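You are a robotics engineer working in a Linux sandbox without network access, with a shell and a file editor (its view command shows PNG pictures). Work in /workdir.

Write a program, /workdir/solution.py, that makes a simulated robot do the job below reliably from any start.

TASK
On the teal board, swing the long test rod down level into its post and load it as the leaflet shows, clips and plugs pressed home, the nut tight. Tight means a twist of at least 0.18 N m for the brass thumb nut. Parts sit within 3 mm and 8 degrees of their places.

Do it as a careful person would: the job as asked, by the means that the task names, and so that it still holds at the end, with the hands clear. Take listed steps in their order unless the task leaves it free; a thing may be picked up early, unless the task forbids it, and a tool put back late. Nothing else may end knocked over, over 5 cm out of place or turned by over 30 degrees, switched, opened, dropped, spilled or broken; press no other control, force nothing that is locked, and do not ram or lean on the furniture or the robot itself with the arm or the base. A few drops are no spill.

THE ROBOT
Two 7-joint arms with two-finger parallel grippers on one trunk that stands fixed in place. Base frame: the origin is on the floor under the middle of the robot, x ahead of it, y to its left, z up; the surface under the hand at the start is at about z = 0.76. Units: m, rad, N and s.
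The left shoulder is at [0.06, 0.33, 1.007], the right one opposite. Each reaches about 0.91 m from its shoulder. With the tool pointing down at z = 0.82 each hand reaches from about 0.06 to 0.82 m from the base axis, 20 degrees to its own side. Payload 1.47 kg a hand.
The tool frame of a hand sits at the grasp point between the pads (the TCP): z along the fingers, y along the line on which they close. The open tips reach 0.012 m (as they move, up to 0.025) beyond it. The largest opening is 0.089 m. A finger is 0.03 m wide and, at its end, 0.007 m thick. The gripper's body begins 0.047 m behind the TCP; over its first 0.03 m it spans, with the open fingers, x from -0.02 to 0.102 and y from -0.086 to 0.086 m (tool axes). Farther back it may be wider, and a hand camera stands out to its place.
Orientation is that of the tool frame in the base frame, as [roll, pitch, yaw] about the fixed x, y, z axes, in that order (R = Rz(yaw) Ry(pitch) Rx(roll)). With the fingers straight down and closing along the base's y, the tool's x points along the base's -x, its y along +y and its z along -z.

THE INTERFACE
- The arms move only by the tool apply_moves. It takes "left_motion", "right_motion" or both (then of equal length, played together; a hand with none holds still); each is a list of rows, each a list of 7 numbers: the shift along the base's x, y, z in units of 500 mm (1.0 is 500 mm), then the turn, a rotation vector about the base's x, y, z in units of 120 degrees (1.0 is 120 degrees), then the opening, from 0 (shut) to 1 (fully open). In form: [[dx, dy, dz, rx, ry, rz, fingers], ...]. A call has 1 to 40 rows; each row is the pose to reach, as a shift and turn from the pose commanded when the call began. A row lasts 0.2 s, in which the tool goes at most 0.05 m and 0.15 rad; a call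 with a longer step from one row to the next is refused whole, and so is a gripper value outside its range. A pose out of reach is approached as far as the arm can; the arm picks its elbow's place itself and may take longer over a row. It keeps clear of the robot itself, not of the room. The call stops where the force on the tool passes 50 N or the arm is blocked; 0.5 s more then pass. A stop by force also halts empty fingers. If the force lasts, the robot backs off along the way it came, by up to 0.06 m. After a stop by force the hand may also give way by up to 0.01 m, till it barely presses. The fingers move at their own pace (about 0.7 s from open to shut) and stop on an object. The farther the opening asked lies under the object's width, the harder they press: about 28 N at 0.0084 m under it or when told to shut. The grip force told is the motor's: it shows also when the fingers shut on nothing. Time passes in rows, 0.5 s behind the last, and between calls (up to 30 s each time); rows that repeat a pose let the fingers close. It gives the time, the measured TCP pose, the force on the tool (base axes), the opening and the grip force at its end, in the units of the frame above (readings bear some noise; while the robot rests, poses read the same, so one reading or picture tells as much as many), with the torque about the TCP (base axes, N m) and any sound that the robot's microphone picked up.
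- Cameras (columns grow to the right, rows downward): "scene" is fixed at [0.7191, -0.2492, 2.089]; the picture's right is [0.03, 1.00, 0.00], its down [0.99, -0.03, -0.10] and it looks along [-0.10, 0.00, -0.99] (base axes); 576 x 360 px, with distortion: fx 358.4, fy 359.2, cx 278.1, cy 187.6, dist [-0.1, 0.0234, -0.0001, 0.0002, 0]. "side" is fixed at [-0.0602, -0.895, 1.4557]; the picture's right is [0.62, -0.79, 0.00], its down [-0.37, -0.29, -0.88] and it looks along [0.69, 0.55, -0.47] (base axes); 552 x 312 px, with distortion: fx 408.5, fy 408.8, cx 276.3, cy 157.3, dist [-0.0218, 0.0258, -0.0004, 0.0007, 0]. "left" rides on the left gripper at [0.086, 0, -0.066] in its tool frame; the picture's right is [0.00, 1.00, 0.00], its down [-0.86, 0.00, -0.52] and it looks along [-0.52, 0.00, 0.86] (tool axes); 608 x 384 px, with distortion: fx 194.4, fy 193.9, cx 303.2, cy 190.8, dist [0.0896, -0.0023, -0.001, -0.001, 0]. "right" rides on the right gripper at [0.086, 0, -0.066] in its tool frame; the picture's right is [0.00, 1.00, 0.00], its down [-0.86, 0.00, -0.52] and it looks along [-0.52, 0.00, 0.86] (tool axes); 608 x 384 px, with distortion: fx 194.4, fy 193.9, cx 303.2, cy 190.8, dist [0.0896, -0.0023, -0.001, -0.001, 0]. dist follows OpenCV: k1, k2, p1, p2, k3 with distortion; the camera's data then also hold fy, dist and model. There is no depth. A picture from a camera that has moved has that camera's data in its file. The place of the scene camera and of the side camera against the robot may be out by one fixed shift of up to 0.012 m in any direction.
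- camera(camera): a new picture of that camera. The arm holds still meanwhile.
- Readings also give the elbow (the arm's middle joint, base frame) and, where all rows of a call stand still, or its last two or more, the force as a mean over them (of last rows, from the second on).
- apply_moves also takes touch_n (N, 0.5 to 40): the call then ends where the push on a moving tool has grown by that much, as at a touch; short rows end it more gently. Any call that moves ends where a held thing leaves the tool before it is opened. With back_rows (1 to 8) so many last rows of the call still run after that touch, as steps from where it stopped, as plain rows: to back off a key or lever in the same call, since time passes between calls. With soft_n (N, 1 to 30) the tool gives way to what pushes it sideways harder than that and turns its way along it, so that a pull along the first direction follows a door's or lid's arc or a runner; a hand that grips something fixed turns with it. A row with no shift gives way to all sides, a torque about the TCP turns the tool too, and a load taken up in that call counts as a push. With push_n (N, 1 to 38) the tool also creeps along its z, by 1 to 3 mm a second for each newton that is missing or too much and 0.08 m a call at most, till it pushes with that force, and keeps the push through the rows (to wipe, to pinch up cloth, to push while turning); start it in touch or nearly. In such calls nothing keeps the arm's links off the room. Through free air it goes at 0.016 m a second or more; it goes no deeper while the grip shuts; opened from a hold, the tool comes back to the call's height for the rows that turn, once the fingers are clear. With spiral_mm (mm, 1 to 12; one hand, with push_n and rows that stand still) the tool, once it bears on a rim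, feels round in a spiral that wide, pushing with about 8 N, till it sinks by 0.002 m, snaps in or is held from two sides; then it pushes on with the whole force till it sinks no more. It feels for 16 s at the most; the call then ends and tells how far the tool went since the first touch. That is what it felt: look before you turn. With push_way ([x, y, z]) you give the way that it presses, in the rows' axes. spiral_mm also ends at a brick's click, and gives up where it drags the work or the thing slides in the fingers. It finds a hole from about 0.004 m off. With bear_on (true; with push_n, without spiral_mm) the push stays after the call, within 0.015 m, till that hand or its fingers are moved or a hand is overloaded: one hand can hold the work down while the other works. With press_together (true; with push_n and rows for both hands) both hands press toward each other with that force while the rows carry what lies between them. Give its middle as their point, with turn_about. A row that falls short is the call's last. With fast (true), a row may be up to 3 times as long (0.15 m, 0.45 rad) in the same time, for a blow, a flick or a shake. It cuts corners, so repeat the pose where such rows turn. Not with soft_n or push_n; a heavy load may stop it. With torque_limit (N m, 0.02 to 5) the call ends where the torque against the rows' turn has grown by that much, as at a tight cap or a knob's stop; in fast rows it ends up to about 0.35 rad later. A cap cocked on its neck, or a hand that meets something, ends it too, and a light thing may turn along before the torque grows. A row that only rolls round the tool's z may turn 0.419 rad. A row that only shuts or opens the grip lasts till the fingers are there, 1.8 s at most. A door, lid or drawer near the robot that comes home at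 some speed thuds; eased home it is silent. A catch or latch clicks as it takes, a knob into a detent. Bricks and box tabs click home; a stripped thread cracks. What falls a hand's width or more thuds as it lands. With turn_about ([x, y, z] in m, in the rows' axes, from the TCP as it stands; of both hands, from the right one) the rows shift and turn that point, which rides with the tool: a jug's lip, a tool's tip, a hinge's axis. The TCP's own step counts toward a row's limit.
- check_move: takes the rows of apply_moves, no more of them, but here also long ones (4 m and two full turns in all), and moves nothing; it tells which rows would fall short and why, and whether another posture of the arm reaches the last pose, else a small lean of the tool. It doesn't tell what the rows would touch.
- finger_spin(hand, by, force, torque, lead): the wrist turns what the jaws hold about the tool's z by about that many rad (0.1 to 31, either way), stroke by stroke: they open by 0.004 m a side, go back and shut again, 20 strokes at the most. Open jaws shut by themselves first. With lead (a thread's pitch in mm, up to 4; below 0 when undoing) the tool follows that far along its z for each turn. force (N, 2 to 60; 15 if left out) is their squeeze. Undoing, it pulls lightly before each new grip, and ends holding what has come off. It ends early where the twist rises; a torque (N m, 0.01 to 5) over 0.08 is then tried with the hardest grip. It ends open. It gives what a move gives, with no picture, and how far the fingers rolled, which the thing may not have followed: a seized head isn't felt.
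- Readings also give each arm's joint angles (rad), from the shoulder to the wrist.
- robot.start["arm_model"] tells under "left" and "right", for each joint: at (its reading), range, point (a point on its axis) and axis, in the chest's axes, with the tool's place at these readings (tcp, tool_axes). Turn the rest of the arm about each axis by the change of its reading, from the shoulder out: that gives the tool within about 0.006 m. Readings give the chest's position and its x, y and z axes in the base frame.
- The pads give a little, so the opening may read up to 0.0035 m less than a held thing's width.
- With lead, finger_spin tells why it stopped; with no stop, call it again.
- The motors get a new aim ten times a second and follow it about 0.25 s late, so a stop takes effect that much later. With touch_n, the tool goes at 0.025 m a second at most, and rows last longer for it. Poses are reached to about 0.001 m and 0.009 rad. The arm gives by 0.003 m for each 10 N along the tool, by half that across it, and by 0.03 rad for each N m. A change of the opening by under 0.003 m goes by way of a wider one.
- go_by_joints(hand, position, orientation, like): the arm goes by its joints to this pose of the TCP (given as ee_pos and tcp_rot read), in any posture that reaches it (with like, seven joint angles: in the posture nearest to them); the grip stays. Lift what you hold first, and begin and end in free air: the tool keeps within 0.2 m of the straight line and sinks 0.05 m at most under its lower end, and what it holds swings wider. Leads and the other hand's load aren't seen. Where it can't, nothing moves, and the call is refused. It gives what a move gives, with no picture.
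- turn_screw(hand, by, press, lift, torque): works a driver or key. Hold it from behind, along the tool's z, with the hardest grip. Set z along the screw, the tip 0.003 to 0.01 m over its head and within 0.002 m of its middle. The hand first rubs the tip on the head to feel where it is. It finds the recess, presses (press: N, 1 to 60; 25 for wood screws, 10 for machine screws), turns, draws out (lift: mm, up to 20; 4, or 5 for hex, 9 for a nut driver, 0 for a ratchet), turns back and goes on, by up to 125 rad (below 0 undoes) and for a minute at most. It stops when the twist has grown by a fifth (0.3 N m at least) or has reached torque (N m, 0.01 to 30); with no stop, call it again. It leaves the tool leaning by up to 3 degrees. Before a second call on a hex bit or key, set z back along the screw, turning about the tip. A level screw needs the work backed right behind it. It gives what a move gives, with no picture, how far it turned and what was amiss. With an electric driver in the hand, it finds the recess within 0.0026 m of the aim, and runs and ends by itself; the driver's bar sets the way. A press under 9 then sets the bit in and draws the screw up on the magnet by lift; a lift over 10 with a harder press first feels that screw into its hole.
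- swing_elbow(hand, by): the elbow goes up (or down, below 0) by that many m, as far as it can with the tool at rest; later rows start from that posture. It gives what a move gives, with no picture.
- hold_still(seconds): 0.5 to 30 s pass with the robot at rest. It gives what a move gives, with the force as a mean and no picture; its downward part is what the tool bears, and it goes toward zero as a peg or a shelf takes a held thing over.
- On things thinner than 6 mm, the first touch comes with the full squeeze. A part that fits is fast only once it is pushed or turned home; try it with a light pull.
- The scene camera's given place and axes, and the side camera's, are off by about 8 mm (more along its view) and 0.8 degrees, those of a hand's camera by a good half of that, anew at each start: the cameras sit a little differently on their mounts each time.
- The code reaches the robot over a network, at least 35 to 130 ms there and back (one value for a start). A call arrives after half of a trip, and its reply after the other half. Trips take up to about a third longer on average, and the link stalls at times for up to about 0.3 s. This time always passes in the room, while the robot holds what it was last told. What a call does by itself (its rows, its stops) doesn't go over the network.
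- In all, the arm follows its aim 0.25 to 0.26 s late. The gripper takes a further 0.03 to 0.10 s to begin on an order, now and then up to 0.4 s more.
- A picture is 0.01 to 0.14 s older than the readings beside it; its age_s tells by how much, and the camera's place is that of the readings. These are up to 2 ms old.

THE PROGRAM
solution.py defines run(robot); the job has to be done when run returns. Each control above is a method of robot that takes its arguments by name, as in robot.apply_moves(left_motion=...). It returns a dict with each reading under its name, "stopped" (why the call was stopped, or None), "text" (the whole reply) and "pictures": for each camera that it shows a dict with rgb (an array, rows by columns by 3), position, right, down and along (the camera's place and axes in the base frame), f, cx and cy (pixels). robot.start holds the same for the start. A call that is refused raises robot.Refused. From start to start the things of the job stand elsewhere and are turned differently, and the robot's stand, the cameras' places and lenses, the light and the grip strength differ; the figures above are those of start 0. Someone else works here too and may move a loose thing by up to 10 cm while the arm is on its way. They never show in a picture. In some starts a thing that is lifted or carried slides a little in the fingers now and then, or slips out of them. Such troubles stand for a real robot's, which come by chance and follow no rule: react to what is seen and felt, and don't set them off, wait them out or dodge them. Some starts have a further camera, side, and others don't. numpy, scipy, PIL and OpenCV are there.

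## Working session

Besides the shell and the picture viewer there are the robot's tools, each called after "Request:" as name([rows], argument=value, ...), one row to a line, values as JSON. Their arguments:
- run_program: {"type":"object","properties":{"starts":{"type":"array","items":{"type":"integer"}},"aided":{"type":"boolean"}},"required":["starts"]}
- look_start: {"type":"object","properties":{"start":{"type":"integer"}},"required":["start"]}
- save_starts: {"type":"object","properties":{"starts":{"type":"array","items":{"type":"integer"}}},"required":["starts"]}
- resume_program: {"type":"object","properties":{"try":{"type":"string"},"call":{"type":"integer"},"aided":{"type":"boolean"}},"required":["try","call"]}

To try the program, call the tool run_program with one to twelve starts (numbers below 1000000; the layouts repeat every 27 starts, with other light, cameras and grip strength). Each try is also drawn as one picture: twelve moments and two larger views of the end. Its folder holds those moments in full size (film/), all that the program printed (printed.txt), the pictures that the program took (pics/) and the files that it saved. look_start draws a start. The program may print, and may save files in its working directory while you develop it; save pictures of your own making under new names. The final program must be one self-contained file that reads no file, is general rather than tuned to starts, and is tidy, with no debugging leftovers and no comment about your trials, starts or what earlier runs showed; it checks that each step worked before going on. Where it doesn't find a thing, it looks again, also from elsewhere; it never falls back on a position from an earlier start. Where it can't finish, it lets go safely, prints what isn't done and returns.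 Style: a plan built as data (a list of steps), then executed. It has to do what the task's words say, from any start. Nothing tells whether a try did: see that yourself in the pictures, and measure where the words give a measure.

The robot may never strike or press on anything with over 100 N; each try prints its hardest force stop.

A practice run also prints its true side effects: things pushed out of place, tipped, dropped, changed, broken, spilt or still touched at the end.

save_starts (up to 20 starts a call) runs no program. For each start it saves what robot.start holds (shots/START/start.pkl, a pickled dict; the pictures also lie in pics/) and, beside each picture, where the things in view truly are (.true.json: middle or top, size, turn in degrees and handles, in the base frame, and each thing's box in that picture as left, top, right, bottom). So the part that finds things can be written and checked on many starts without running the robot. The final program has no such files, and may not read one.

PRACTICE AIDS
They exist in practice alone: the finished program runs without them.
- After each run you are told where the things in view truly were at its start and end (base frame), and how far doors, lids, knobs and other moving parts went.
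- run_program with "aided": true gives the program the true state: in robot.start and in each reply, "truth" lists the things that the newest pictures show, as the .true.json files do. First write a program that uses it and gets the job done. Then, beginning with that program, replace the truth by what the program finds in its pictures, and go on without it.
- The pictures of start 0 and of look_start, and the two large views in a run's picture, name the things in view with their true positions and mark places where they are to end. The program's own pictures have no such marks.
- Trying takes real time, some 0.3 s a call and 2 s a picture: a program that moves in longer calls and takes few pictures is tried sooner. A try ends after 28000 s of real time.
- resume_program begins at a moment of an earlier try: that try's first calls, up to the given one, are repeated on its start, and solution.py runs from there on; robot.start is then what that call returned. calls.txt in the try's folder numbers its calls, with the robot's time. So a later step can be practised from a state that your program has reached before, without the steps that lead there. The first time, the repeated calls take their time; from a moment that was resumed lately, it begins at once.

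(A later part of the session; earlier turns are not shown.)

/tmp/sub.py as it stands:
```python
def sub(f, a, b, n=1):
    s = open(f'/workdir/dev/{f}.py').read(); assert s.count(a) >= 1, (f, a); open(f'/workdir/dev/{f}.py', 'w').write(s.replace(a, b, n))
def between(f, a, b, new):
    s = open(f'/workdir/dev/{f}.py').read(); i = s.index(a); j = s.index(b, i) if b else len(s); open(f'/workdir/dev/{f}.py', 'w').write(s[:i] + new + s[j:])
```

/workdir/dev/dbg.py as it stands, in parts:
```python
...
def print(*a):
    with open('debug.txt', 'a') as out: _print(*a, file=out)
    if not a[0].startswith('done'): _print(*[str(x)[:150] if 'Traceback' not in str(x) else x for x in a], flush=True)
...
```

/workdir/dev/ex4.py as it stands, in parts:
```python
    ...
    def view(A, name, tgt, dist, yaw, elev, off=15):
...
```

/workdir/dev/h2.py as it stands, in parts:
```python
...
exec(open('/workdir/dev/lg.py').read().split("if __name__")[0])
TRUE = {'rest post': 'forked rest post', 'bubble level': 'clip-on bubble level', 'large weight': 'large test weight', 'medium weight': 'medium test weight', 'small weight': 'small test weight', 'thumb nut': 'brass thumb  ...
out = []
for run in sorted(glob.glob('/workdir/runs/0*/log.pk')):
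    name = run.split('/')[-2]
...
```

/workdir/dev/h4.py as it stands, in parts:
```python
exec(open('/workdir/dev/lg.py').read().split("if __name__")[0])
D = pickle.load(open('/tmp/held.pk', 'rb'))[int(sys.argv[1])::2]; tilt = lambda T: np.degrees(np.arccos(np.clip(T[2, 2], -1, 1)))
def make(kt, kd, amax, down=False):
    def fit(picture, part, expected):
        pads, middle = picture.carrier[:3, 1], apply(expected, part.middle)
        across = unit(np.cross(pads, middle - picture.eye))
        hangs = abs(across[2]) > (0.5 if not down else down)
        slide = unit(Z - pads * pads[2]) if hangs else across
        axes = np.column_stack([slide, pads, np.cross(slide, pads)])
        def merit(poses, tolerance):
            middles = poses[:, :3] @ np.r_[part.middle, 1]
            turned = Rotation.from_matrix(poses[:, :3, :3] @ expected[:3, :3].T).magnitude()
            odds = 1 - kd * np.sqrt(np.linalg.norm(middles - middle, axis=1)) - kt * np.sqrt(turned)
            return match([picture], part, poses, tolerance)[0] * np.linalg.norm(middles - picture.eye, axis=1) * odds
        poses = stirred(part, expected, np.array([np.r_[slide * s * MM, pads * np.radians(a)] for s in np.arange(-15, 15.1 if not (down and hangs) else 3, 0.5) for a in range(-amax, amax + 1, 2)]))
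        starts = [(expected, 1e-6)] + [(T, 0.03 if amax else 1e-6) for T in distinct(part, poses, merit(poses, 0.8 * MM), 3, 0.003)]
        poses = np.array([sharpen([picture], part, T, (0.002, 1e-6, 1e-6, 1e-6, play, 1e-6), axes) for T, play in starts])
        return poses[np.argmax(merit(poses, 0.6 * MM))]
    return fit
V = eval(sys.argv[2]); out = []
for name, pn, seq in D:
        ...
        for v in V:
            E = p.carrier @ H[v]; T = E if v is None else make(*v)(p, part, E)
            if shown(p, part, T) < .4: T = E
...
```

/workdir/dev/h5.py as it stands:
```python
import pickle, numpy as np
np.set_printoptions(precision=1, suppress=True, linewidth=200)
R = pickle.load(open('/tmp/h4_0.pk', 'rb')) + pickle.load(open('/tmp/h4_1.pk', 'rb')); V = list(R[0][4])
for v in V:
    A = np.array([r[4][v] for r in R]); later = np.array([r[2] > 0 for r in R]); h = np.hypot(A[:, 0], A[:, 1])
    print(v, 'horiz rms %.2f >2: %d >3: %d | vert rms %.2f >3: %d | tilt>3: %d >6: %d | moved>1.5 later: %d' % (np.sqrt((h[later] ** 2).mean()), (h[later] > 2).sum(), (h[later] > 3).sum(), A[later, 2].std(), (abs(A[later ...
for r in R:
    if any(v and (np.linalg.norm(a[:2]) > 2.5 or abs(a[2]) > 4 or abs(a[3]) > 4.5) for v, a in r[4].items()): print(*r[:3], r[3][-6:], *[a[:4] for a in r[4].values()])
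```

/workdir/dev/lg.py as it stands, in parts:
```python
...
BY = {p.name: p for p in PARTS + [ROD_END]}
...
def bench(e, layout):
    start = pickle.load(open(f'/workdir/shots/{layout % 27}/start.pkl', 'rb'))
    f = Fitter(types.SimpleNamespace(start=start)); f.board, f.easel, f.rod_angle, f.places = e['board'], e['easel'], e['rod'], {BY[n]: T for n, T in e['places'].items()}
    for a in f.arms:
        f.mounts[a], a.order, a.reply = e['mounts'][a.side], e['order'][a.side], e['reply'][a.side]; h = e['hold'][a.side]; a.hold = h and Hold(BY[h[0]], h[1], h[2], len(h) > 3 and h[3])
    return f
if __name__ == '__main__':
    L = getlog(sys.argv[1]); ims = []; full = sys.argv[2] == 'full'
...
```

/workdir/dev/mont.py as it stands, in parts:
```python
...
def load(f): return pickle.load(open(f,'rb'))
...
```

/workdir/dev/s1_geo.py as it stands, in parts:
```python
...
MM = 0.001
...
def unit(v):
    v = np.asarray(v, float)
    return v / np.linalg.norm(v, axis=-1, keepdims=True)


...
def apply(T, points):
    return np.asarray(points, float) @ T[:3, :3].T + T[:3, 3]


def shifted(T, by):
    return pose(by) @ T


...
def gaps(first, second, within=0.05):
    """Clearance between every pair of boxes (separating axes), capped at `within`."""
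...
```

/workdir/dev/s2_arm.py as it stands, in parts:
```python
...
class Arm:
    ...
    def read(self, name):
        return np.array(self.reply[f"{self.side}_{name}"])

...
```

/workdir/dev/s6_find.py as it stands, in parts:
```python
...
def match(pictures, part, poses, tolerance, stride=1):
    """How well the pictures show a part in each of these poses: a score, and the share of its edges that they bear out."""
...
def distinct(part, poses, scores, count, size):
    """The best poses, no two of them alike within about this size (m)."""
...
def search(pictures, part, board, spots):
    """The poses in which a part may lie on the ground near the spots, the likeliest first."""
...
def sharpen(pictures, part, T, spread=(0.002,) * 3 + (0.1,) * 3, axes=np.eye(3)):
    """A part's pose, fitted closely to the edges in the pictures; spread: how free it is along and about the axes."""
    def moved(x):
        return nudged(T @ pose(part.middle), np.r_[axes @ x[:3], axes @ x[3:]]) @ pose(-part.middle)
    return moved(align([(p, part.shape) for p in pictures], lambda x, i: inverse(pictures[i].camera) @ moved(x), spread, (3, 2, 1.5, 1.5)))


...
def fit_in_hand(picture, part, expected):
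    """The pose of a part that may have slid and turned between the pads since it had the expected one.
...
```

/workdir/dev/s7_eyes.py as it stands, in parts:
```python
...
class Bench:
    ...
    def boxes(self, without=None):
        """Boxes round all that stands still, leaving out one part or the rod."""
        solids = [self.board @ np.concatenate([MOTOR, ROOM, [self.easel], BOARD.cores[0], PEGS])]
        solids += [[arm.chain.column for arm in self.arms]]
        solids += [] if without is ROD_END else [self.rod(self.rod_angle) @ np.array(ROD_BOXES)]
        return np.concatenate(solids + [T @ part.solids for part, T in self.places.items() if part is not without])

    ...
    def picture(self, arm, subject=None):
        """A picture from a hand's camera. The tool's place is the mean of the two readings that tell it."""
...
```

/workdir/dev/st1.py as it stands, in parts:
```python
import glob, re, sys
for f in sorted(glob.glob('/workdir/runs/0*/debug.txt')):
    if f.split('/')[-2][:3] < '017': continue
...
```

```bash
cd /workdir; python3 - <<'EOF'
s=open('dev/h4.py').read()
a=s.index('def make'); b=s.index('V = eval')
s=s[:a]+'''def make(kd, both, spread):
    def fit(picture, part, expected, before):
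        pads, middle = picture.carrier[:3, 1], apply(expected, part.middle)
        across = unit(np.cross(pads, middle - picture.eye))
        axes = np.column_stack([across, pads, np.cross(across, pads)])
        def merit(poses, tolerance):
            middles = poses[:, :3] @ np.r_[part.middle, 1]
            odds = 1 - kd * np.sqrt(np.linalg.norm(middles - middle, axis=1))
            return match([picture], part, poses, tolerance)[0] * np.linalg.norm(middles - picture.eye, axis=1) * odds
        ups = [Z, picture.carrier[:3, :3] @ before][:1 + both]
        poses = np.array([shifted(expected, -unit(up - pads * (pads @ up)) * s) for up in ups for s in np.arange(0, 0.015, 0.5 * MM)])
        starts = [expected, *distinct(part, poses, merit(poses, 0.8 * MM), 3, 0.002)]
        poses = np.array([sharpen([picture], part, T, (spread,) + (1e-6,) * 5, axes) for T in starts])
        return poses[np.argmax(merit(poses, 0.6 * MM))]
    return fit
'''+s[b:]
s=s.replace("make(*v)(p, part, E)","make(*v)(p, part, E, seq[max(0, k - 1)][0]['carrier'][2, :3])")
open('dev/h6.py','w').write(s)
EOF
V="[None,(1,0,.002),(1,1,.002),(.5,1,.002),(1.5,1,.002),(1,1,.0002)]"; time (python3 dev/h6.py 0 "$V" & python3 dev/h6.py 1 "$V"; wait); sed -i 's/np.linalg.norm(a\[:2\]) > 2.5 or abs(a\[2\]) > 4/np.linalg.norm(a[:2]) > 2.5 or abs(a[2]) > 3/; s/a\[:4\] for/a[:3] for/' dev/h5.py; python3 dev/h5.py
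```

```text
None horiz rms 0.79 >2: 7 >3: 2 | vert rms 1.40 >3: 27 | tilt>3: 0 >6: 0 | moved>1.5 later: 0
(1, 0, 0.002) horiz rms 1.20 >2: 32 >3: 8 | vert rms 1.96 >3: 9 | tilt>3: 0 >6: 0 | moved>1.5 later: 51
(1, 1, 0.002) horiz rms 1.23 >2: 31 >3: 9 | vert rms 1.29 >3: 10 | tilt>3: 0 >6: 0 | moved>1.5 later: 50
(0.5, 1, 0.002) horiz rms 1.31 >2: 36 >3: 12 | vert rms 1.32 >3: 10 | tilt>3: 0 >6: 0 | moved>1.5 later: 54
(1.5, 1, 0.002) horiz rms 1.18 >2: 24 >3: 6 | vert rms 1.27 >3: 9 | tilt>3: 0 >6: 0 | moved>1.5 later: 43
(1, 1, 0.0002) horiz rms 1.25 >2: 24 >3: 11 | vert rms 1.28 >3: 15 | tilt>3: 0 >6: 0 | moved>1.5 later: 35
135 41 1 t post [0.4 0.1 0.4] [ 0.4  1.1 -0.8] [ 0.4  1.1 -0.8] [ 0.4  1.1 -0.8] [ 0.4  1.1 -0.8] [ 0.3  0.4 -4.1]
135 83 1 weight [0.1 0.6 0.1] [-1.3  1.3 -0.9] [-1.3  1.3 -0.9] [-2.3  1.9 -2.1] [-1.3  1.3 -0.9] [-0.2  0.7  0.3]
136 68 2 r plug [-0.5 -1.  -0.4] [-1.3 -3.1 -1.6] [-1.4 -3.3 -1.8] [-1.4 -3.3 -1.8] [-1.4 -3.3 -1.8] [-0.6 -1.  -0.3]
168 23 1  level [ 0.7 -0.4  0.2] [-0.8 -0.4 -0.1] [-0.8 -0.4 -0.1] [-0.8 -0.4 -0.1] [-0.8 -0.4 -0.1] [  2.2  -0.4 -14.1]
170 42 1 saddle [-0.8  0.1  0.2] [-2.7  0.1 -2.6] [-2.7  0.1 -2.6] [-2.7  0.1 -2.6] [-2.7  0.1 -2.6] [-0.6  0.1  0. ]
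171 23 0  level [-0.   0.2 -3.4] [ 0.5  0.8 -3. ] [ 0.5  0.8 -3. ] [ 0.5  0.8 -3. ] [ 0.5  0.8 -3. ] [ 0.2  0.4 -3.2]
171 24 1  level [-1.   0.3 -4.3] [-1.9  0.3 -3.8] [-1.9  0.3 -3.8] [-1.9  0.3 -3.8] [-1.9  0.3 -3.8] [-1.6  0.3 -4. ]
172 23 1  level [-2.7 -0.4  5.9] [-1.4 -0.5 -2.9] [-1.5 -0.5 -3.4] [-1.5 -0.5 -3.4] [-1.5 -0.5 -3.4] [-2.2 -0.5 -5.2]
172 24 2  level [-2.9  0.2  5. ] [-0.5  0.2 -3.7] [-0.6  0.2 -4.2] [-0.6  0.2 -4.2] [-0.6  0.2 -4.2] [-1.3  0.2 -6. ]
184 31 0 saddle [ 0.7  0.5 -1.2] [-0.   1.3 -0.2] [-0.   1.3 -0.2] [-0.   1.3 -0.2] [-0.   1.3 -0.2] [ 0.7  0.4 -8.2]
184 32 1 saddle [ 0.2  0.  -1.2] [-0.8  0.1 -0.3] [-0.8  0.1 -0.3] [-0.8  0.1 -0.3] [-0.8  0.1 -0.3] [ 0.3  0.  -8.2]
186 69 1 mb nut [-0.4  0.3  0.9] [-0.4  0.4  1.5] [0.9 5.  0.5] [0.9 5.  0.5] [0.9 5.  0.5] [-0.1  1.4  1.3]
164 36 1 saddle [ 0.2 -0.3 -1.9] [-0.2 -0.6 -3.4] [-0.2 -0.6 -3.4] [-0.2 -0.6 -4.4] [-0.2 -0.6 -3.9] [-0.1 -0.5 -3.4]
169 81 1 r plug [ 1.3  0.2 -0.2] [1.3 0.2 1.1] [1.3 0.2 1.1] [1.3 0.2 1.1] [1.3 0.2 1.1] [ 9.3  0.2 -0.1]
177 69 1 mb nut [-0.2 -0.2 -0.6] [-1.5  1.1 -1.4] [-2.   1.6 -2.2] [-2.   1.6 -2.2] [-2.   1.6 -2.2] [-0.5  0.1 -0.2]
179 43 1 saddle [ 0.3 -1.  -0.1] [ 0.3 -1.1  1. ] [2.6 2.9 0.3] [2.3 2.4 0.4] [1.6 1.1 0.6] [1.8 1.6 0.4]
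188 85 1 r plug [ 0.2  0.3 -0.6] [-1.5  0.3 -0.8] [-1.5  0.3 -0.8] [-1.5  0.3 -0.8] [-1.5  0.3 -0.8] [ 0.   0.3 -4.6]
193 63 0 mb nut [-3.4 -0.6  3.2] [-1.8 -0.5  2.8] [-1.8 -0.5  2.8] [-1.8 -0.5  2.8] [-1.8 -0.5  2.8] [-3.3 -0.6  3.4]
193 64 1 mb nut [ 1.8 -2.5  3. ] [-0.2 -0.4  0.9] [-0.1 -0.6  1.1] [-0.1 -0.6  1.1] [-0.1 -0.6  1.1] [ 1.7 -2.4  3.2]
193 65 2 mb nut [ 2.  -2.   3.1] [-0.1  0.1  1. ] [ 0.1 -0.   1.2] [ 0.1 -0.   1.2] [ 0.1 -0.   1.2] [ 1.9 -1.9  3.2]
193 66 3 mb nut [ 1.4 -2.   3.4] [-0.7  0.2  1.3] [-0.5 -0.   1.6] [-1.4  0.8  0.4] [-0.5 -0.   1.6] [ 1.4 -1.9  3.5]
199 13 0 t post [-0.1  0.3 -0.5] [ 0.1  0.3 -3. ] [ 0.1  0.3 -3. ] [ 0.1  0.3 -3. ] [ 0.1  0.3 -3. ] [-0.3  0.3 -0.5]
199 14 1 t post [ 0.5  0.4 -1. ] [ 0.7  0.4 -3.4] [ 0.7  0.4 -3.4] [ 1.2  0.4 -5.4] [ 0.7  0.4 -3.4] [ 0.3  0.4 -2. ]
199 58 1 weight [0.  0.3 0.6] [-2.3  1.6 -1.4] [-2.3  1.6 -1.4] [-2.3  1.6 -1.4] [-2.3  1.6 -1.4] [-0.2  0.4  0.8]
208 64 0 saddle [0.1 1.3 0.2] [-0.5  0.3  0.3] [-0.5  0.3  0.3] [-0.5  0.3  0.3] [-0.5  0.3  0.3] [-0.1  1.1 -4.8]
208 65 1 saddle [-0.1  0.5 -0.9] [-0.2  0.4 -1. ] [-0.2  0.4 -1. ] [-0.2  0.4 -1. ] [-0.2  0.4 -1. ] [ 4.2  3.  -0.4]
208 66 2 saddle [ 0.1 -0.1 -0.5] [ 0.1 -0.2 -8.9] [ 1.2  0.5 -8.7] [ 1.2  0.5 -8.7] [ 1.2  0.5 -8.7] [4.2 2.2 0.8]
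208 67 3 saddle [-0.5 -0.5 -1.1] [ -2.6  -1.7 -24.5] [ -1.5  -1.  -11.4] [ -1.5  -1.  -11.4] [ -1.5  -1.  -11.4] [ 3.8  2.  -1.2]
208 68 4 saddle [-0.1  0.4 -0.6] [  2.7   1.9 -23.9] [  1.1   1.  -10.6] [  1.1   1.  -10.6] [  1.1   1.  -10.6] [4.1 2.9 0.5]
212 52 1 weight [-1.   0.5 -0.2] [-2.   0.7 -1.2] [-2.   0.7 -1.2] [-3.   1.  -2.2] [-2.   0.7 -1.2] [-1.   0.5 -0.2]
142 82 0 r plug [ 0.4 -1.1 -0.7] [ 0.4  0.1 -0.8] [ 0.4  0.1 -0.8] [ 0.4  0.1 -0.8] [ 0.4  0.1 -0.8] [ 0.4 -1.1 -4.7]
142 83 1 r plug [ 0.8 -0.4 -0.3] [ 0.8 -0.4  0.9] [ 0.8 -0.4  0.9] [ 0.8 -0.4  0.9] [ 0.8 -0.4  0.9] [ 6.8 -0.3 -0.2]
149 36 1 saddle [ 0.1 -0.2 -0.1] [ 0.1 -0.3 -3.6] [ 0.1 -0.3 -3.6] [ 0.1 -0.3 -3.6] [ 0.1  0.3 -0.3] [ 0.1 -0.2 -3.6]
152 69 1 weight [-0.3 -0.2  0.7] [-1.5  0.5 -0.4] [-1.5  0.5 -0.4] [-2.3  1.  -1.4] [-1.5  0.5 -0.4] [-0.4 -0.2  0.8]
157 32 2 saddle [-0.7  0.1  3.4] [-3.4  0.1 -2.4] [-3.2  0.1 -2.1] [-3.2  0.1 -2.1] [-0.5  0.1  1.1] [-0.7  0.1  0.9]
157 58 1 weight [0.1 0.9 1. ] [-1.8  1.9 -1.2] [-1.8  2.  -1.2] [-2.   2.1 -1.4] [-1.8  2.  -1.2] [0.2 0.8 0.9]
167 51 0 weight [ 0.1  0.3 -0.1] [-1.3  0.3 -0.3] [-1.3  0.3 -0.3] [-1.3  0.3 -0.3] [-1.3  0.3 -0.3] [-0.3  0.3 -3.2]
167 52 1 weight [ 0.   0.2 -0.3] [-1.9 -0.9 -0.5] [-1.4 -0.7  0. ] [-1.7 -0.9 -0.3] [-0.8 -0.3  0.7] [-2.3 -1.2 -1.7]
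168 14 1 t post [ 0.6  0.2 -1.2] [-0.8  0.2 -0.9] [-0.8  0.2 -0.9] [-0.8  0.2 -0.9] [-0.8  0.2 -0.9] [ 0.2  0.2 -4.1]
168 35 1 saddle [-0.1  0.5 -1. ] [-0.5  1.3 -1.8] [-0.5  1.3 -1.8] [-0.5  1.3 -1.8] [-0.6  1.4 -1.3] [-0.3  0.9 -3.2]
172 85 1 r plug [-5.7 -0.1  0.5] [-5.5 -0.1  1.5] [-1.5 -0.   1.2] [-1.5 -0.   1.2] [-5.5 -0.1  1.5] [-0.6 -0.   0.9]
181 38 0 saddle [ 0.2 -0.8 -0. ] [ 0.2 -0.1 -3.5] [ 0.2 -0.1 -3.5] [ 0.2 -0.1 -3.5] [ 0.2 -0.1 -3.5] [ 0.2 -0.7 -6. ]
181 39 1 saddle [ 0.   0.3 -1.1] [1.8 3.3 0. ] [1.8 3.3 0. ] [1.8 3.3 0. ] [1.8 3.3 0. ] [ 3.   5.4 -1. ]
184 54 1 weight [-0.   0.2 -0.1] [-1.3  0.9 -0.6] [-1.3  0.9 -0.6] [-2.2  1.4 -1.6] [-1.3  0.9 -0.6] [-0.4  0.4  0.3]
187 44 1 weight [ 0.3 -0.7  0.3] [-1.   0.  -0.1] [-1.3  0.2 -0.4] [-2.7  1.  -2.1] [-1.3  0.2 -0.4] [-0.1 -0.5  0.8]
187 75 0 r plug [-0.4 -0.5  0.1] [-0.3  0.5 -0. ] [-0.3  0.5 -0. ] [-0.3  0.5 -0. ] [-0.3  0.5 -0. ] [-0.4 -0.5 -3.9]
187 76 1 r plug [ 0.9 -0.6  0.2] [ 1.1 -0.6  1.5] [ 1.1 -0.6  1.5] [ 1.1 -0.6  1.5] [ 1.1 -0.6  1.5] [ 4.9 -0.6  0.1]
164 89 1 r plug [0.9 0.3 3.9] [-0.9  0.3  3.6] [-0.9  0.3  3.6] [-0.9  0.3  3.6] [-0.9  0.3  3.6] [ 1.1  0.4 -4.1]
177 33 0 saddle [-0.1 -1.   0.1] [-0.1  0.6 -3.9] [-0.1  0.6 -3.9] [-0.1  0.6 -3.9] [-0.1  0.6 -3.9] [-0.1 -0.9  0.1]
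177 34 1 saddle [-0.8 -0.  -0.9] [ 3.1 -0.  -0.8] [ 3.4 -0.   0.1] [ 3.4 -0.  -0.8] [ 3.4 -0.   0.1] [-0.8 -0.  -0.6]
177 35 2 saddle [-0.5  0.1 -0.2] [3.4 0.1 0.1] [3.4 0.1 1.8] [3.7 0.1 0.1] [3.4 0.1 1.8] [-0.6  0.1  0.2]
178 62 1 mb nut [-1.8  2.1 -0. ] [-1.6  1.8 -0.4] [-1.6  1.8 -0.4] [-1.8  2.  -0.6] [-1.6  1.8 -0.4] [-1.8  2.  -0.6]
178 77 0 r plug [-0.2 -0.8 -0.5] [-0.2  0.6 -0.7] [-0.2  0.6 -0.7] [-0.2  0.6 -0.7] [-0.2  0.6 -0.7] [-0.2 -0.8 -6.6]
178 78 1 r plug [ 0.3 -0.5 -0.3] [ 0.5 -0.5  1.1] [ 0.5 -0.5  1.1] [ 0.5 -0.5  1.1] [ 0.5 -0.5  1.1] [ 6.3 -0.5 -0.6]
197 58 1 weight [-0.9  0.5 -0.3] [-2.3  0.9 -1.4] [-2.3  0.9 -1.4] [-3.3  1.1 -2.3] [-2.3  0.9 -1.4] [-1.   0.5 -0.2]
208 59 1 saddle [0.4 0.5 0.3] [ 1.4  2.3 -0.4] [ 1.4  2.3 -0.4] [ 1.4  2.3 -0.4] [ 1.4  2.3 -0.4] [ 1.4  2.3 -0.3]
208 73 0 saddle [ 1.   0.5 -0.1] [ 0.7  0.  -2. ] [ 0.7  0.  -2. ] [ 0.8  0.2 -5.1] [ 0.7  0.1 -0.1] [ 0.8  0.4 -5.1]
208 74 1 saddle [ 0.1  0.  -0.6] [1.6 0.9 0.5] [3.3 1.9 0.7] [4.3 2.5 0.2] [2.  1.2 0.6] [4.3 2.5 0.4]
208 75 2 saddle [ 0.6 -0.3 -0.7] [2.2 0.5 0.4] [3.9 1.6 0.5] [4.9 2.1 0.2] [2.6 0.8 0.5] [4.9 2.1 0.2]
real	4m32.196s
user	8m52.016s
sys	0m6.197s
```

```bash
cd /workdir; cat > /tmp/e3.py <<'EOF'
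exec(open('/workdir/dev/sub.py').read())
between('s6_find', 'def fit_in_hand', 'def shown', '''def fit_in_hand(picture, part, expected):
    """The pose of a part that may have slid between the pads since it had the expected one.

    One picture hardly tells depth, so the part is taken to sink the way it hangs, or else to slide across the view.
    """
    pads, middle = picture.carrier[:3, 1], apply(expected, part.middle)
    across = unit(np.cross(pads, middle - picture.eye))
    slide, most = (unit(Z - pads * pads[2]), 0.003) if abs(across[2]) > 0.3 else (across, 0.015)
    axes = np.column_stack([slide, pads, np.cross(slide, pads)])

    def merit(poses, tolerance):
        middles = poses[:, :3] @ np.r_[part.middle, 1]
        odds = 1 - np.sqrt(np.linalg.norm(middles - middle, axis=1))
        return match([picture], part, poses, tolerance)[0] * np.linalg.norm(middles - picture.eye, axis=1) * odds
    poses = np.array([shifted(expected, slide * s) for s in np.arange(-0.015, most, 0.5 * MM)])
    starts = [expected, *distinct(part, poses, merit(poses, 0.8 * MM), 3, 0.003)]
    poses = np.array([sharpen([picture], part, T, (0.002,) + (1e-6,) * 5, axes) for T in starts])
    return poses[np.argmax(merit(poses, 0.6 * MM))]


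''')
EOF
python3 /tmp/e3.py; cat dev/sub.py; tail -32 dev/s6_find.py; python3 dev/lg.py 023_start208 38 39 40 41 42 43
```

```text
def sub(f, a, b, n=1):
    s = open(f'/workdir/dev/{f}.py').read(); assert s.count(a) >= 1, (f, a); open(f'/workdir/dev/{f}.py', 'w').write(s.replace(a, b, n))
def between(f, a, b, new):
    s = open(f'/workdir/dev/{f}.py').read(); i = s.index(a); j = s.index(b, i) if b else len(s); open(f'/workdir/dev/{f}.py', 'w').write(s[:i] + new + s[j:])
    for S, picture in itertools.product((T, part.overturned(T)), pictures):
        points = apply(S, ring)
        if unit(picture.eye - points[0, 0]) @ S[:3, 2] > 0.35 and picture.sees(points.reshape(-1, 3)).mean() > 0.9:
            strokes = ndimage.white_tophat(np.log(sample(picture.rgb.min(2), picture.project(points)) + 10), (13, 1))
            prints.append((ndimage.uniform_filter(strokes, (6, 12), mode="wrap").max(), S))
    contrast, S = max(prints, key=lambda found: found[0], default=(1.0, T if T[2, 2] > 0 else part.overturned(T)))
    return S if contrast > 0.25 else part.overturned(S)


def fit_in_hand(picture, part, expected):
    """The pose of a part that may have slid between the pads since it had the expected one.

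    One picture hardly tells depth, so the part is taken to sink the way it hangs, or else to slide across the view.
    """
    pads, middle = picture.carrier[:3, 1], apply(expected, part.middle)
    across = unit(np.cross(pads, middle - picture.eye))
    slide, most = (unit(Z - pads * pads[2]), 0.003) if abs(across[2]) > 0.3 else (across, 0.015)
    axes = np.column_stack([slide, pads, np.cross(slide, pads)])

    def merit(poses, tolerance):
        middles = poses[:, :3] @ np.r_[part.middle, 1]
        odds = 1 - np.sqrt(np.linalg.norm(middles - middle, axis=1))
        return match([picture], part, poses, tolerance)[0] * np.linalg.norm(middles - picture.eye, axis=1) * odds
    poses = np.array([shifted(expected, slide * s) for s in np.arange(-0.015, most, 0.5 * MM)])
    starts = [expected, *distinct(part, poses, merit(poses, 0.8 * MM), 3, 0.003)]
    poses = np.array([sharpen([picture], part, T, (0.002,) + (1e-6,) * 5, axes) for T in starts])
    return poses[np.argmax(merit(poses, 0.6 * MM))]


def shown(picture, part, T):
    """How clearly a picture shows a part in a pose: about 1 if it is plainly there, under 0.5 if it isn't."""
    return match([picture], part, T[None], 0.8 * MM)[1][0] / (0.72 if part.colour else 0.41)
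```

View /workdir/view/a.png

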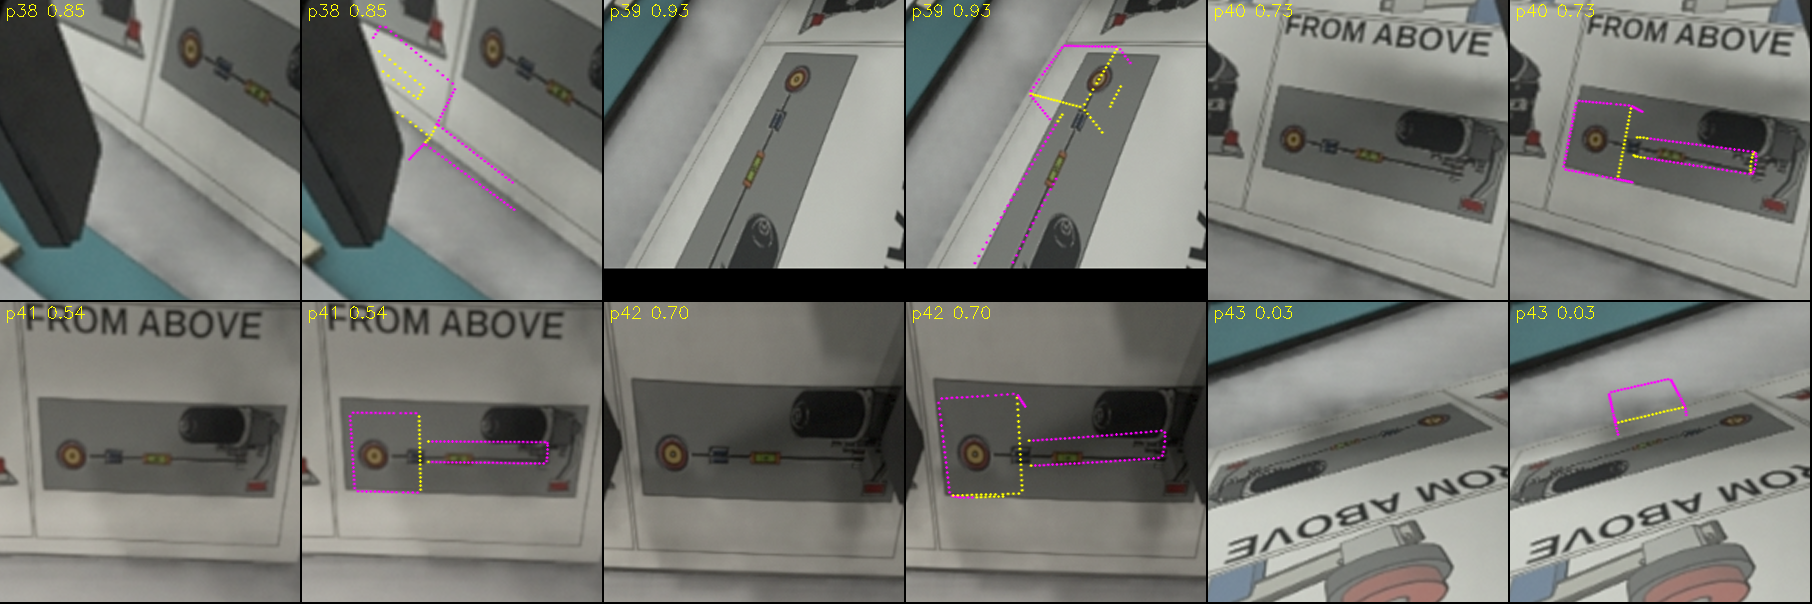

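```bash
cd /workdir; sed -n '/^def gaps/,$p' dev/s1_geo.py; cat > dev/st3.py <<'EOF'
exec(open('/workdir/dev/lg.py').read().split("if __name__")[0])
TRUE = {'rest post': 'forked rest post', 'bubble level': 'clip-on bubble level', 'large weight': 'large test weight', 'medium weight': 'medium test weight', 'small weight': 'small test weight', 'thumb nut': 'brass thumb nut', 'power plug': 'power link plug', 'weight saddle': 'weight saddle'}
n = 0
for run in sorted(glob.glob('/workdir/runs/0*/log.pk')):
    name = run.split('/')[-2]
    if name[:3] < '017' or name[:3] in ('019', '020'): continue
    L = pickle.load(open(run, 'rb'))
    for l in open(run.replace('log.pk', 'debug.txt')):
        m = re.search(r'p(\d+)\] inspect (\w+ \w+) .*-> (?!False)', l)
        if not m: continue
        k = int(m.group(1)); part = BY[m.group(2)]; e = L[k - 1]; T = e['fits'][-1][1]; f = bench(e, int(name.split('start')[1])); f.easel = shifted(f.easel, 5 * Z)
        g = gaps(T @ part.solids, f.boxes(part), .05).min(); n += 1
        if g > .001 or g < -.004: print(name, '%.1f' % (g * 1000), l.strip()[:170])
print(n)
EOF
python3 dev/st3.py
```

```text
def gaps(first, second, within=0.05):
    """Clearance between every pair of boxes (separating axes), capped at `within`."""
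    first, second = np.asarray(first), np.asarray(second)
    out = np.full((len(first), len(second)), within)
    middles, halves = ([B[:, :3, 3] for B in (first, second)], [np.abs(B[:, :3, :3]).sum(-1) for B in (first, second)])
    near = np.ones(out.shape, bool)
    for k in range(3):
        near &= np.abs(middles[0][:, k, None] - middles[1][:, k]) - halves[0][:, k, None] - halves[1][:, k] < within
    i, j = np.nonzero(near)
    if len(i):
        a, b = first[i, :3, :3].swapaxes(1, 2), second[j, :3, :3].swapaxes(1, 2)
        ua, ub = unit(a), unit(b)
        lines = np.concatenate([ua, ub, np.cross(ua[:, :, None], ub[:, None]).reshape(-1, 9, 3)], 1)
        lines /= np.maximum(np.linalg.norm(lines, axis=2, keepdims=True), 1e-6)
        spread = np.abs(lines @ np.concatenate([a, b], 1).swapaxes(1, 2)).sum(2)
        gap = np.abs(lines @ (middles[0][i] - middles[1][j])[..., None])[..., 0] - spread
        out[i, j] = np.minimum(np.where(spread > 1e-5, gap, -1).max(1), within)
    return out


def room(groups, boxes, within):
    """The least clearance of every box in equal groups of boxes, capped at `within`."""
    flat = groups.reshape(-1, 4, 4)
    pieces = [gaps(flat[i:i + 400], boxes, within).min(1) for i in range(0, len(flat), 400)]
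    return np.concatenate(pieces + [[]]).reshape(groups.shape[:2])
017_start135 -12.8 [74 #24 p10] inspect rest post [  30. -260.  814.] tilt 0 -> [  30. -260.  813.] tilt 0 0.79,0.93 TRUE-est [-0.4 -0.   1.4] tilt -0
017_start135 -8.0 [1287 #502 p93] inspect thumb nut seat+[0. 0. 0.] a0.0 -> seat+[ 0.07 -0.15  0.5 ] a0.0 1.15,1.08 TRUE-est [-0.4  0.4 -1. ] tilt +0
017_start136 -8.5 [950 #327 p61] inspect thumb nut seat+[0. 0. 0.] a0.0 -> seat+[ 0.35  0.33 -0.  ] a0.0 1.14,1.06 TRUE-est [-0.4  0.5 -0.5] tilt +0
017_start137 -12.6 [80 #25 p10] inspect rest post [  30. -260.  814.] tilt 0 -> [  30. -260.  814.] tilt 0 0.94,0.75 TRUE-est [-0.2  0.3 -0.4] tilt -0
017_start137 -8.5 [902 #326 p62] inspect thumb nut seat+[0. 0. 0.] a0.0 -> seat+[-0.09 -0.15  0.  ] a0.0 1.17,1.26 TRUE-est [-0.2  0.3 -0.5] tilt +0
017_start142 -12.9 [76 #24 p10] inspect rest post [  30. -260.  814.] tilt 0 -> [  30. -259.  814.] tilt 0 0.92,0.81 TRUE-est [ 0.  -0.5 -0.4] tilt -0
017_start142 -8.0 [1078 #394 p71] inspect thumb nut seat+[0. 0. 0.] a0.0 -> seat+[-0.4   0.19  0.5 ] a0.0 1.27,0.96 TRUE-est [ 0.3  0.2 -1. ] tilt +0
017_start146 -12.8 [73 #23 p10] inspect rest post [  30. -260.  814.] tilt 0 -> [  30. -260.  814.] tilt 0 0.93,0.96 TRUE-est [ 0.3 -0.3 -0. ] tilt -0
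017_start146 -8.5 [911 #313 p61] inspect thumb nut seat+[0. 0. 0.] a0.0 -> seat+[ 0.14  0.18 -0.  ] a0.0 1.19,1.12 TRUE-est [-0.  -0.4 -0.5] tilt +0
017_start149 -12.9 [75 #24 p10] inspect rest post [  30. -260.  814.] tilt 0 -> [  30. -259.  816.] tilt 1 0.98,0.87 TRUE-est [-0.  -0.9 -2. ] tilt -1
017_start149 -8.5 [1095 #372 p73] inspect thumb nut seat+[0. 0. 0.] a0.0 -> seat+[ 0.13  0.15 -0.  ] a0.0 1.15,1.06 TRUE-est [ 0.3  0.3 -0.5] tilt +0
017_start152 -12.4 [72 #23 p10] inspect rest post [  30. -260.  814.] tilt 0 -> [  29. -260.  813.] tilt 0 0.88,0.77 TRUE-est [0.7 0.4 1.4] tilt -0
017_start152 1.3 [291 #123 p26] inspect weight saddle [-45. 386. 772.] tilt 88 -> [-45. 386. 773.] tilt 88 1.11,1.24 TRUE-est [-0.1 -0.3 -2.4] tilt +2
017_start152 -8.0 [1326 #457 p86] inspect thumb nut seat+[0. 0. 0.] a0.0 -> seat+[-0.35  0.31  0.5 ] a0.0 1.13,1.17 TRUE-est [ 0.3  0.3 -1. ] tilt +0
017_start153 -12.9 [75 #24 p10] inspect rest post [  30. -260.  814.] tilt 0 -> [  30. -259.  816.] tilt 1 0.92,0.84 TRUE-est [ 0.3 -0.9 -1.5] tilt -1
017_start153 -8.5 [915 #316 p61] inspect thumb nut seat+[0. 0. 0.] a0.0 -> seat+[-0.03  0.04  0.  ] a0.0 1.17,1.16 TRUE-est [ 0.   0.3 -0.5] tilt +0
017_start155 -12.9 [76 #24 p10] inspect rest post [  30. -260.  814.] tilt 0 -> [  30. -260.  815.] tilt 1 0.93,0.89 TRUE-est [-0.2 -0.2 -0.7] tilt -1
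017_start155 -8.5 [925 #334 p63] inspect thumb nut seat+[0. 0. 0.] a0.0 -> seat+[ 0.21  0.14 -0.  ] a0.0 1.19,1.15 TRUE-est [-0.4 -0.1 -0.5] tilt +0
017_start157 -12.9 [73 #23 p10] inspect rest post [  30. -260.  814.] tilt 0 -> [  30. -260.  814.] tilt 0 0.95,0.86 TRUE-est [-0.4 -0.3 -0.5] tilt -0
017_start157 1.1 [373 #157 p35] inspect large weight [-64. 367. 767.] tilt 2 -> [-64. 367. 768.] tilt 1 0.80,0.96 TRUE-est [ 0.2  0.3 -1.7] tilt -1
017_start157 1.5 [451 #189 p42] inspect medium weight [ 89. 342. 773.] tilt 22 -> [ 89. 342. 774.] tilt 24 1.31,1.25 TRUE-est [-0.2  0.2 -1.3] tilt -1
017_start157 1.2 [498 #212 p47] inspect medium weight [ 20. 326. 780.] tilt 15 -> [ 21. 325. 779.] tilt 1 1.25,1.22 TRUE-est [ 0.3  0.1 -1.6] tilt -1
017_start157 -7.5 [1067 #408 p86] inspect thumb nut seat+[0. 0. 0.] a0.0 -> seat+[0.31 0.15 1.  ] a0.0 1.02,0.97 TRUE-est [-0.4 -0.1 -1.5] tilt +0
017_start159 -10.0 [74 #23 p10] inspect rest post [  30. -260.  814.] tilt 0 -> [  29. -260.  813.] tilt 0 0.90,0.86 TRUE-est [0.4 0.6 1.4] tilt -0
017_start159 -15.9 [332 #132 p33] inspect weight saddle [ 48.  61. 790.] tilt 93 -> [ 49.  59. 779.] tilt 86 0.96,0.92 TRUE-est [-91.6 266.4  27.8] tilt -86
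017_start159 -8.5 [1292 #442 p102] inspect thumb nut seat+[0. 0. 0.] a0.0 -> seat+[ 0.5   0.05 -0.  ] a0.0 1.11,1.10 TRUE-est [ 0.1  0.1 -0.5] tilt +0
018_start166 -13.1 [68 #23 p10] inspect rest post [  30. -260.  814.] tilt 0 -> [  30. -260.  814.] tilt 1 0.80,0.82 TRUE-est [ 0.2  0.1 -0. ] tilt -1
018_start166 -12.9 [160 #64 p17] inspect rest post seat+[ 0.06 -0.02  0.32] a0.4 -> seat+[ 0.27 -0.03  0.  ] a0.0 0.73,0.93 TRUE-est [-0.  -0.2  0.2] tilt +0
018_start166 -8.5 [908 #330 p67] inspect thumb nut seat+[0. 0. 0.] a0.0 -> seat+[ 0.06  0.13 -0.  ] a0.0 1.12,1.15 TRUE-est [ 0.2 -0.3 -0.5] tilt +0
018_start167 -12.7 [69 #23 p10] inspect rest post [  30. -260.  814.] tilt 0 -> [  30. -261.  814.] tilt 0 0.87,0.93 TRUE-est [ 0.4  0.7 -0.3] tilt -0
018_start167 -8.5 [1122 #326 p62] inspect thumb nut seat+[0. 0. 0.] a0.0 -> seat+[ 0.37 -0.37  0.  ] a0.0 1.13,1.11 TRUE-est [ 0.5  0.2 -0.5] tilt +0
018_start167 -8.5 [1569 #352 p64] inspect thumb nut seat+[0. 0. 0.] a0.0 -> seat+[ 0.39 -0.45  0.  ] a0.0 1.13,1.05 TRUE-est [ 0.5  0.3 -0.5] tilt +0
018_start167 -8.0 [1920 #377 p66] inspect thumb nut seat+[0. 0. 0.] a0.0 -> seat+[ 0.54 -0.4   0.5 ] a0.0 1.14,1.01 TRUE-est [ 0.3  0.2 -1. ] tilt +0
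018_start168 -8.0 [1358 #410 p72] inspect thumb nut seat+[0. 0. 0.] a0.0 -> seat+[0.22 0.28 0.5 ] a0.0 1.15,1.09 TRUE-est [-0.3 -0.4 -1. ] tilt +0
018_start170 -12.8 [71 #23 p10] inspect rest post [  30. -260.  814.] tilt 0 -> [  30. -260.  813.] tilt 0 0.83,0.90 TRUE-est [ 0.5 -0.   0.6] tilt -0
018_start170 -10.0 [854 #345 p66] inspect small weight seat+[0.1  0.55 0.48] a0.4 -> seat+[-0.14  0.41  1.  ] a0.0 0.96,0.96 TRUE-est [ 0.1 -0.3 -1.5] tilt +0
018_start170 -8.5 [1181 #409 p75] inspect thumb nut seat+[0. 0. 0.] a0.0 -> seat+[-0.58 -0.    0.  ] a0.0 1.14,1.15 TRUE-est [ 0.6  0.1 -0.5] tilt +0
018_start171 -12.6 [64 #23 p10] inspect rest post [  30. -260.  814.] tilt 0 -> [  29. -260.  813.] tilt 0 0.77,0.93 TRUE-est [0.6 0.2 0.6] tilt -0
018_start171 -8.5 [1158 #340 p62] inspect thumb nut seat+[0. 0. 0.] a0.0 -> seat+[0.03 0.12 0.  ] a0.0 1.10,1.10 TRUE-est [-0.3  0.2 -0.5] tilt +0
018_start172 -8.0 [945 #321 p63] inspect thumb nut seat+[0. 0. 0.] a0.0 -> seat+[-0.03  0.06  0.5 ] a0.0 1.13,0.69 TRUE-est [ 0.3  0.2 -1. ] tilt +0
018_start174 -8.5 [1025 #362 p70] inspect thumb nut seat+[0. 0. 0.] a0.0 -> seat+[-0.52 -0.16 -0.  ] a0.0 1.13,1.09 TRUE-est [ 0.2  0.1 -0.5] tilt +0
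018_start181 -8.5 [1472 #444 p82] inspect thumb nut seat+[0. 0. 0.] a0.0 -> seat+[ 0.59  0.34 -0.  ] a0.0 1.11,0.97 TRUE-est [-0.9 -0.  -0.5] tilt +0
018_start184 -8.0 [1120 #340 p64] inspect thumb nut seat+[0. 0. 0.] a0.0 -> seat+[-0.07 -0.08  0.5 ] a0.0 1.10,1.04 TRUE-est [-0.1  0.2 -1. ] tilt +0
018_start186 -8.5 [1213 #353 p72] inspect thumb nut seat+[0. 0. 0.] a0.0 -> seat+[-0.54 -0.02 -0.  ] a0.0 1.11,1.07 TRUE-est [ 0.3 -0.7 -0.5] tilt +0
018_start187 -12.8 [80 #23 p10] inspect rest post [  30. -260.  814.] tilt 0 -> [  30. -260.  814.] tilt 0 0.95,0.88 TRUE-est [ 0.   0.2 -0.4] tilt -0
018_start187 -8.5 [1147 #321 p61] inspect thumb nut seat+[0. 0. 0.] a0.0 -> seat+[ 0.49 -0.05 -0.  ] a0.0 1.07,1.17 TRUE-est [-0.4  0.3 -0.5] tilt +0
018_start187 -8.5 [1484 #346 p63] inspect thumb nut seat+[0. 0. 0.] a0.0 -> seat+[ 0.32 -0.13 -0.  ] a0.0 1.13,1.14 TRUE-est [-0.3  0.4 -0.5] tilt +0
021_start162 -12.4 [69 #23 p10] inspect rest post [  30. -260.  814.] tilt 0 -> [  30. -260.  814.] tilt 0 0.85,0.87 TRUE-est [-0.2  0.3  0.1] tilt -0
021_start162 -8.5 [1127 #402 p72] inspect thumb nut seat+[0. 0. 0.] a0.0 -> seat+[-0.18 -0.27 -0.  ] a0.0 1.14,1.17 TRUE-est [ 0.1  0.6 -0.5] tilt +0
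021_start164 -8.5 [1109 #408 p73] inspect thumb nut seat+[0. 0. 0.] a0.0 -> seat+[-0.19  0.18  0.  ] a0.0 1.17,1.19 TRUE-est [ 0.3  0.2 -0.5] tilt +0
021_start169 -8.0 [1074 #396 p69] inspect thumb nut seat+[0. 0. 0.] a0.0 -> seat+[-0.21  0.03  0.5 ] a0.0 1.15,1.06 TRUE-est [ 0.2  0.4 -1. ] tilt +0
021_start177 -13.0 [67 #23 p10] inspect rest post [  30. -260.  814.] tilt 0 -> [  30. -260.  814.] tilt 0 0.88,0.86 TRUE-est [ 0.2 -0.1 -0.5] tilt -0
021_start177 -12.5 [157 #64 p17] inspect rest post seat+[ 0.1  -0.01  0.96] a0.5 -> seat+[-0.09 -0.11 -1.15] a1.4 0.68,0.86 TRUE-est [0.2 0.3 1.4] tilt -0
021_start177 -8.0 [1099 #415 p72] inspect thumb nut seat+[0. 0. 0.] a0.0 -> seat+[-0.2  0.   0.5] a0.0 1.20,1.14 TRUE-est [ 0.3  0.2 -1. ] tilt +0
021_start178 -12.8 [68 #23 p10] inspect rest post [  30. -260.  814.] tilt 0 -> [  30. -260.  814.] tilt 0 0.88,0.88 TRUE-est [ 0.2  0.3 -0.1] tilt -0
021_start178 -8.0 [1031 #378 p65] inspect thumb nut seat+[0. 0. 0.] a0.0 -> seat+[-0.3  -0.17  0.5 ] a0.0 1.15,1.13 TRUE-est [ 0.2  0.4 -1. ] tilt +0
021_start179 -12.5 [71 #23 p10] inspect rest post [  30. -260.  814.] tilt 0 -> [  30. -260.  813.] tilt 0 0.83,0.71 TRUE-est [-0.   0.2  1.4] tilt -0
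021_start179 1.6 [298 #122 p27] inspect weight saddle [-46. 386. 771.] tilt 90 -> [-45. 386. 773.] tilt 90 1.27,1.08 TRUE-est [-0.4 -0.2 -2. ] tilt +0
021_start179 1.1 [462 #182 p39] inspect weight saddle [-88.  40. 795.] tilt 90 -> [-92.  33. 784.] tilt 90 1.14,1.00 TRUE-est [-0.9  0.2 -1.1] tilt -0
021_start179 -8.0 [1152 #430 p80] inspect thumb nut seat+[0. 0. 0.] a0.0 -> seat+[-0.01  0.22  0.5 ] a0.0 1.12,1.14 TRUE-est [-0.5  0.1 -1. ] tilt +0
021_start183 -12.8 [69 #23 p10] inspect rest post [  30. -260.  814.] tilt 0 -> [  30. -260.  814.] tilt 0 0.87,0.85 TRUE-est [ 0.1  0.1 -0.2] tilt -0
021_start183 -8.5 [1030 #389 p67] inspect thumb nut seat+[0. 0. 0.] a0.0 -> seat+[-0.39  0.17 -0.  ] a0.0 1.11,1.18 TRUE-est [ 0.2 -0.1 -0.5] tilt +0
021_start185 -12.3 [76 #23 p10] inspect rest post [  30. -260.  814.] tilt 0 -> [  31. -260.  814.] tilt 0 0.87,0.92 TRUE-est [-0.2  0.3  0.2] tilt -0
021_start185 -8.5 [1047 #354 p61] inspect thumb nut seat+[0. 0. 0.] a0.0 -> seat+[-0.4  -0.17 -0.  ] a0.0 1.11,1.10 TRUE-est [ 0.3  0.4 -0.5] tilt +0
021_start188 -13.0 [82 #24 p10] inspect rest post [  30. -260.  814.] tilt 0 -> [  30. -260.  814.] tilt 0 0.65,0.93 TRUE-est [ 0.2 -0.1  0.2] tilt -0
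021_start188 -8.0 [1119 #408 p75] inspect thumb nut seat+[0. 0. 0.] a0.0 -> seat+[ 0.19 -0.31  0.5 ] a0.0 1.13,0.97 TRUE-est [-0.3  0.3 -1. ] tilt +0
021_start202 -8.5 [1035 #389 p74] inspect thumb nut seat+[0. 0. 0.] a0.0 -> seat+[-0.08  0.05  0.  ] a0.0 1.12,1.00 TRUE-est [ 0.1  0.2 -0.5] tilt +0
023_start192 -8.5 [998 #376 p66] inspect thumb nut seat+[0. 0. 0.] a0.0 -> seat+[-0.04  0.36 -0.  ] a0.0 1.10,1.14 TRUE-est [-0.2 -0.5 -0.5] tilt +0
023_start193 -8.0 [1055 #407 p69] inspect thumb nut seat+[0. 0. 0.] a0.0 -> seat+[-0.29 -0.06  0.5 ] a0.0 1.17,1.20 TRUE-est [ 0.6  0.5 -1. ] tilt +0
023_start194 -7.7 [69 #25 p10] inspect rest post [  30. -260.  814.] tilt 0 -> [  30. -261.  813.] tilt 0 0.80,0.97 TRUE-est [0.5 1.  1.4] tilt -0
023_start194 -8.5 [970 #377 p67] inspect thumb nut seat+[0. 0. 0.] a0.0 -> seat+[-0.24 -0.09 -0.  ] a0.0 1.18,1.23 TRUE-est [ 0.3  0.4 -0.5] tilt +0
023_start197 -13.1 [72 #25 p10] inspect rest post [  30. -260.  814.] tilt 0 -> [  30. -261.  813.] tilt 0 0.74,0.83 TRUE-est [0.5 0.9 1.4] tilt -0
023_start197 -8.5 [1107 #406 p68] inspect thumb nut seat+[0. 0. 0.] a0.0 -> seat+[-0.11 -0.38  0.  ] a0.0 1.12,0.99 TRUE-est [ 0.   0.6 -0.5] tilt +0
023_start198 -8.5 [953 #366 p63] inspect thumb nut seat+[0. 0. 0.] a0.0 -> seat+[-0.1   0.27  0.  ] a0.0 1.25,1.14 TRUE-est [ 0.2  0.3 -0.5] tilt +0
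023_start199 -12.7 [70 #25 p10] inspect rest post [  30. -260.  814.] tilt 0 -> [  30. -260.  813.] tilt 0 0.76,0.73 TRUE-est [-0.2 -0.   1.4] tilt -0
023_start199 -10.0 [730 #308 p61] inspect small weight seat+[-0.1  -0.03  0.42] a0.2 -> seat+[-0.14  0.28 -0.  ] a0.0 0.76,0.87 TRUE-est [ 0.1 -0.5 -0.5] tilt +0
023_start199 -8.5 [1072 #384 p70] inspect thumb nut seat+[0. 0. 0.] a0.0 -> seat+[ 0.3  -0.01 -0.  ] a0.0 1.14,1.07 TRUE-est [-0.3 -0.2 -0.5] tilt +0
023_start208 -13.1 [70 #25 p10] inspect rest post [  30. -260.  814.] tilt 0 -> [  30. -260.  813.] tilt 0 0.81,1.03 TRUE-est [-0.1  0.2  1.4] tilt +0
023_start208 23.1 [531 #216 p40] inspect weight saddle [130.  71. 789.] tilt 90 -> [198. 152. 805.] tilt 83 0.93,0.73 TRUE-est [-33.  -79.9 -29.9] tilt +26
023_start208 -8.5 [1690 #671 p118] inspect thumb nut seat+[0. 0. 0.] a0.0 -> seat+[-0.34  0.4  -0.  ] a0.0 1.20,1.21 TRUE-est [ 0.1 -0.6 -0.5] tilt +0
023_start212 -12.3 [75 #25 p10] inspect rest post [  30. -260.  814.] tilt 0 -> [  31. -260.  813.] tilt 0 0.77,0.93 TRUE-est [-0.2  0.6  1.4] tilt -0
023_start212 -8.0 [902 #328 p62] inspect thumb nut seat+[0. 0. 0.] a0.0 -> seat+[-0.25 -0.33  0.5 ] a0.0 0.68,1.08 TRUE-est [ 0.7  0.6 -1. ] tilt +0
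023_start213 -12.8 [70 #26 p10] inspect rest post [  30. -260.  814.] tilt 0 -> [  30. -260.  813.] tilt 0 0.81,0.81 TRUE-est [0.2 0.  1.4] tilt -0
023_start213 1.2 [720 #306 p58] inspect thumb nut [-89.  40. 785.] tilt 53 -> [-97.  41. 780.] tilt 1 0.98,0.95 TRUE-est [-0.2  0.  -1.2] tilt -1
023_start213 -8.0 [1010 #378 p65] inspect thumb nut seat+[0. 0. 0.] a0.0 -> seat+[-0.58 -0.28  0.5 ] a0.0 1.09,1.18 TRUE-est [ 0.6  0.1 -1. ] tilt +0
023_start215 -8.5 [997 #365 p62] inspect thumb nut seat+[0. 0. 0.] a0.0 -> seat+[ 0.03 -0.19 -0.  ] a0.0 1.01,1.27 TRUE-est [-0.1  0.7 -0.5] tilt +0
504
```

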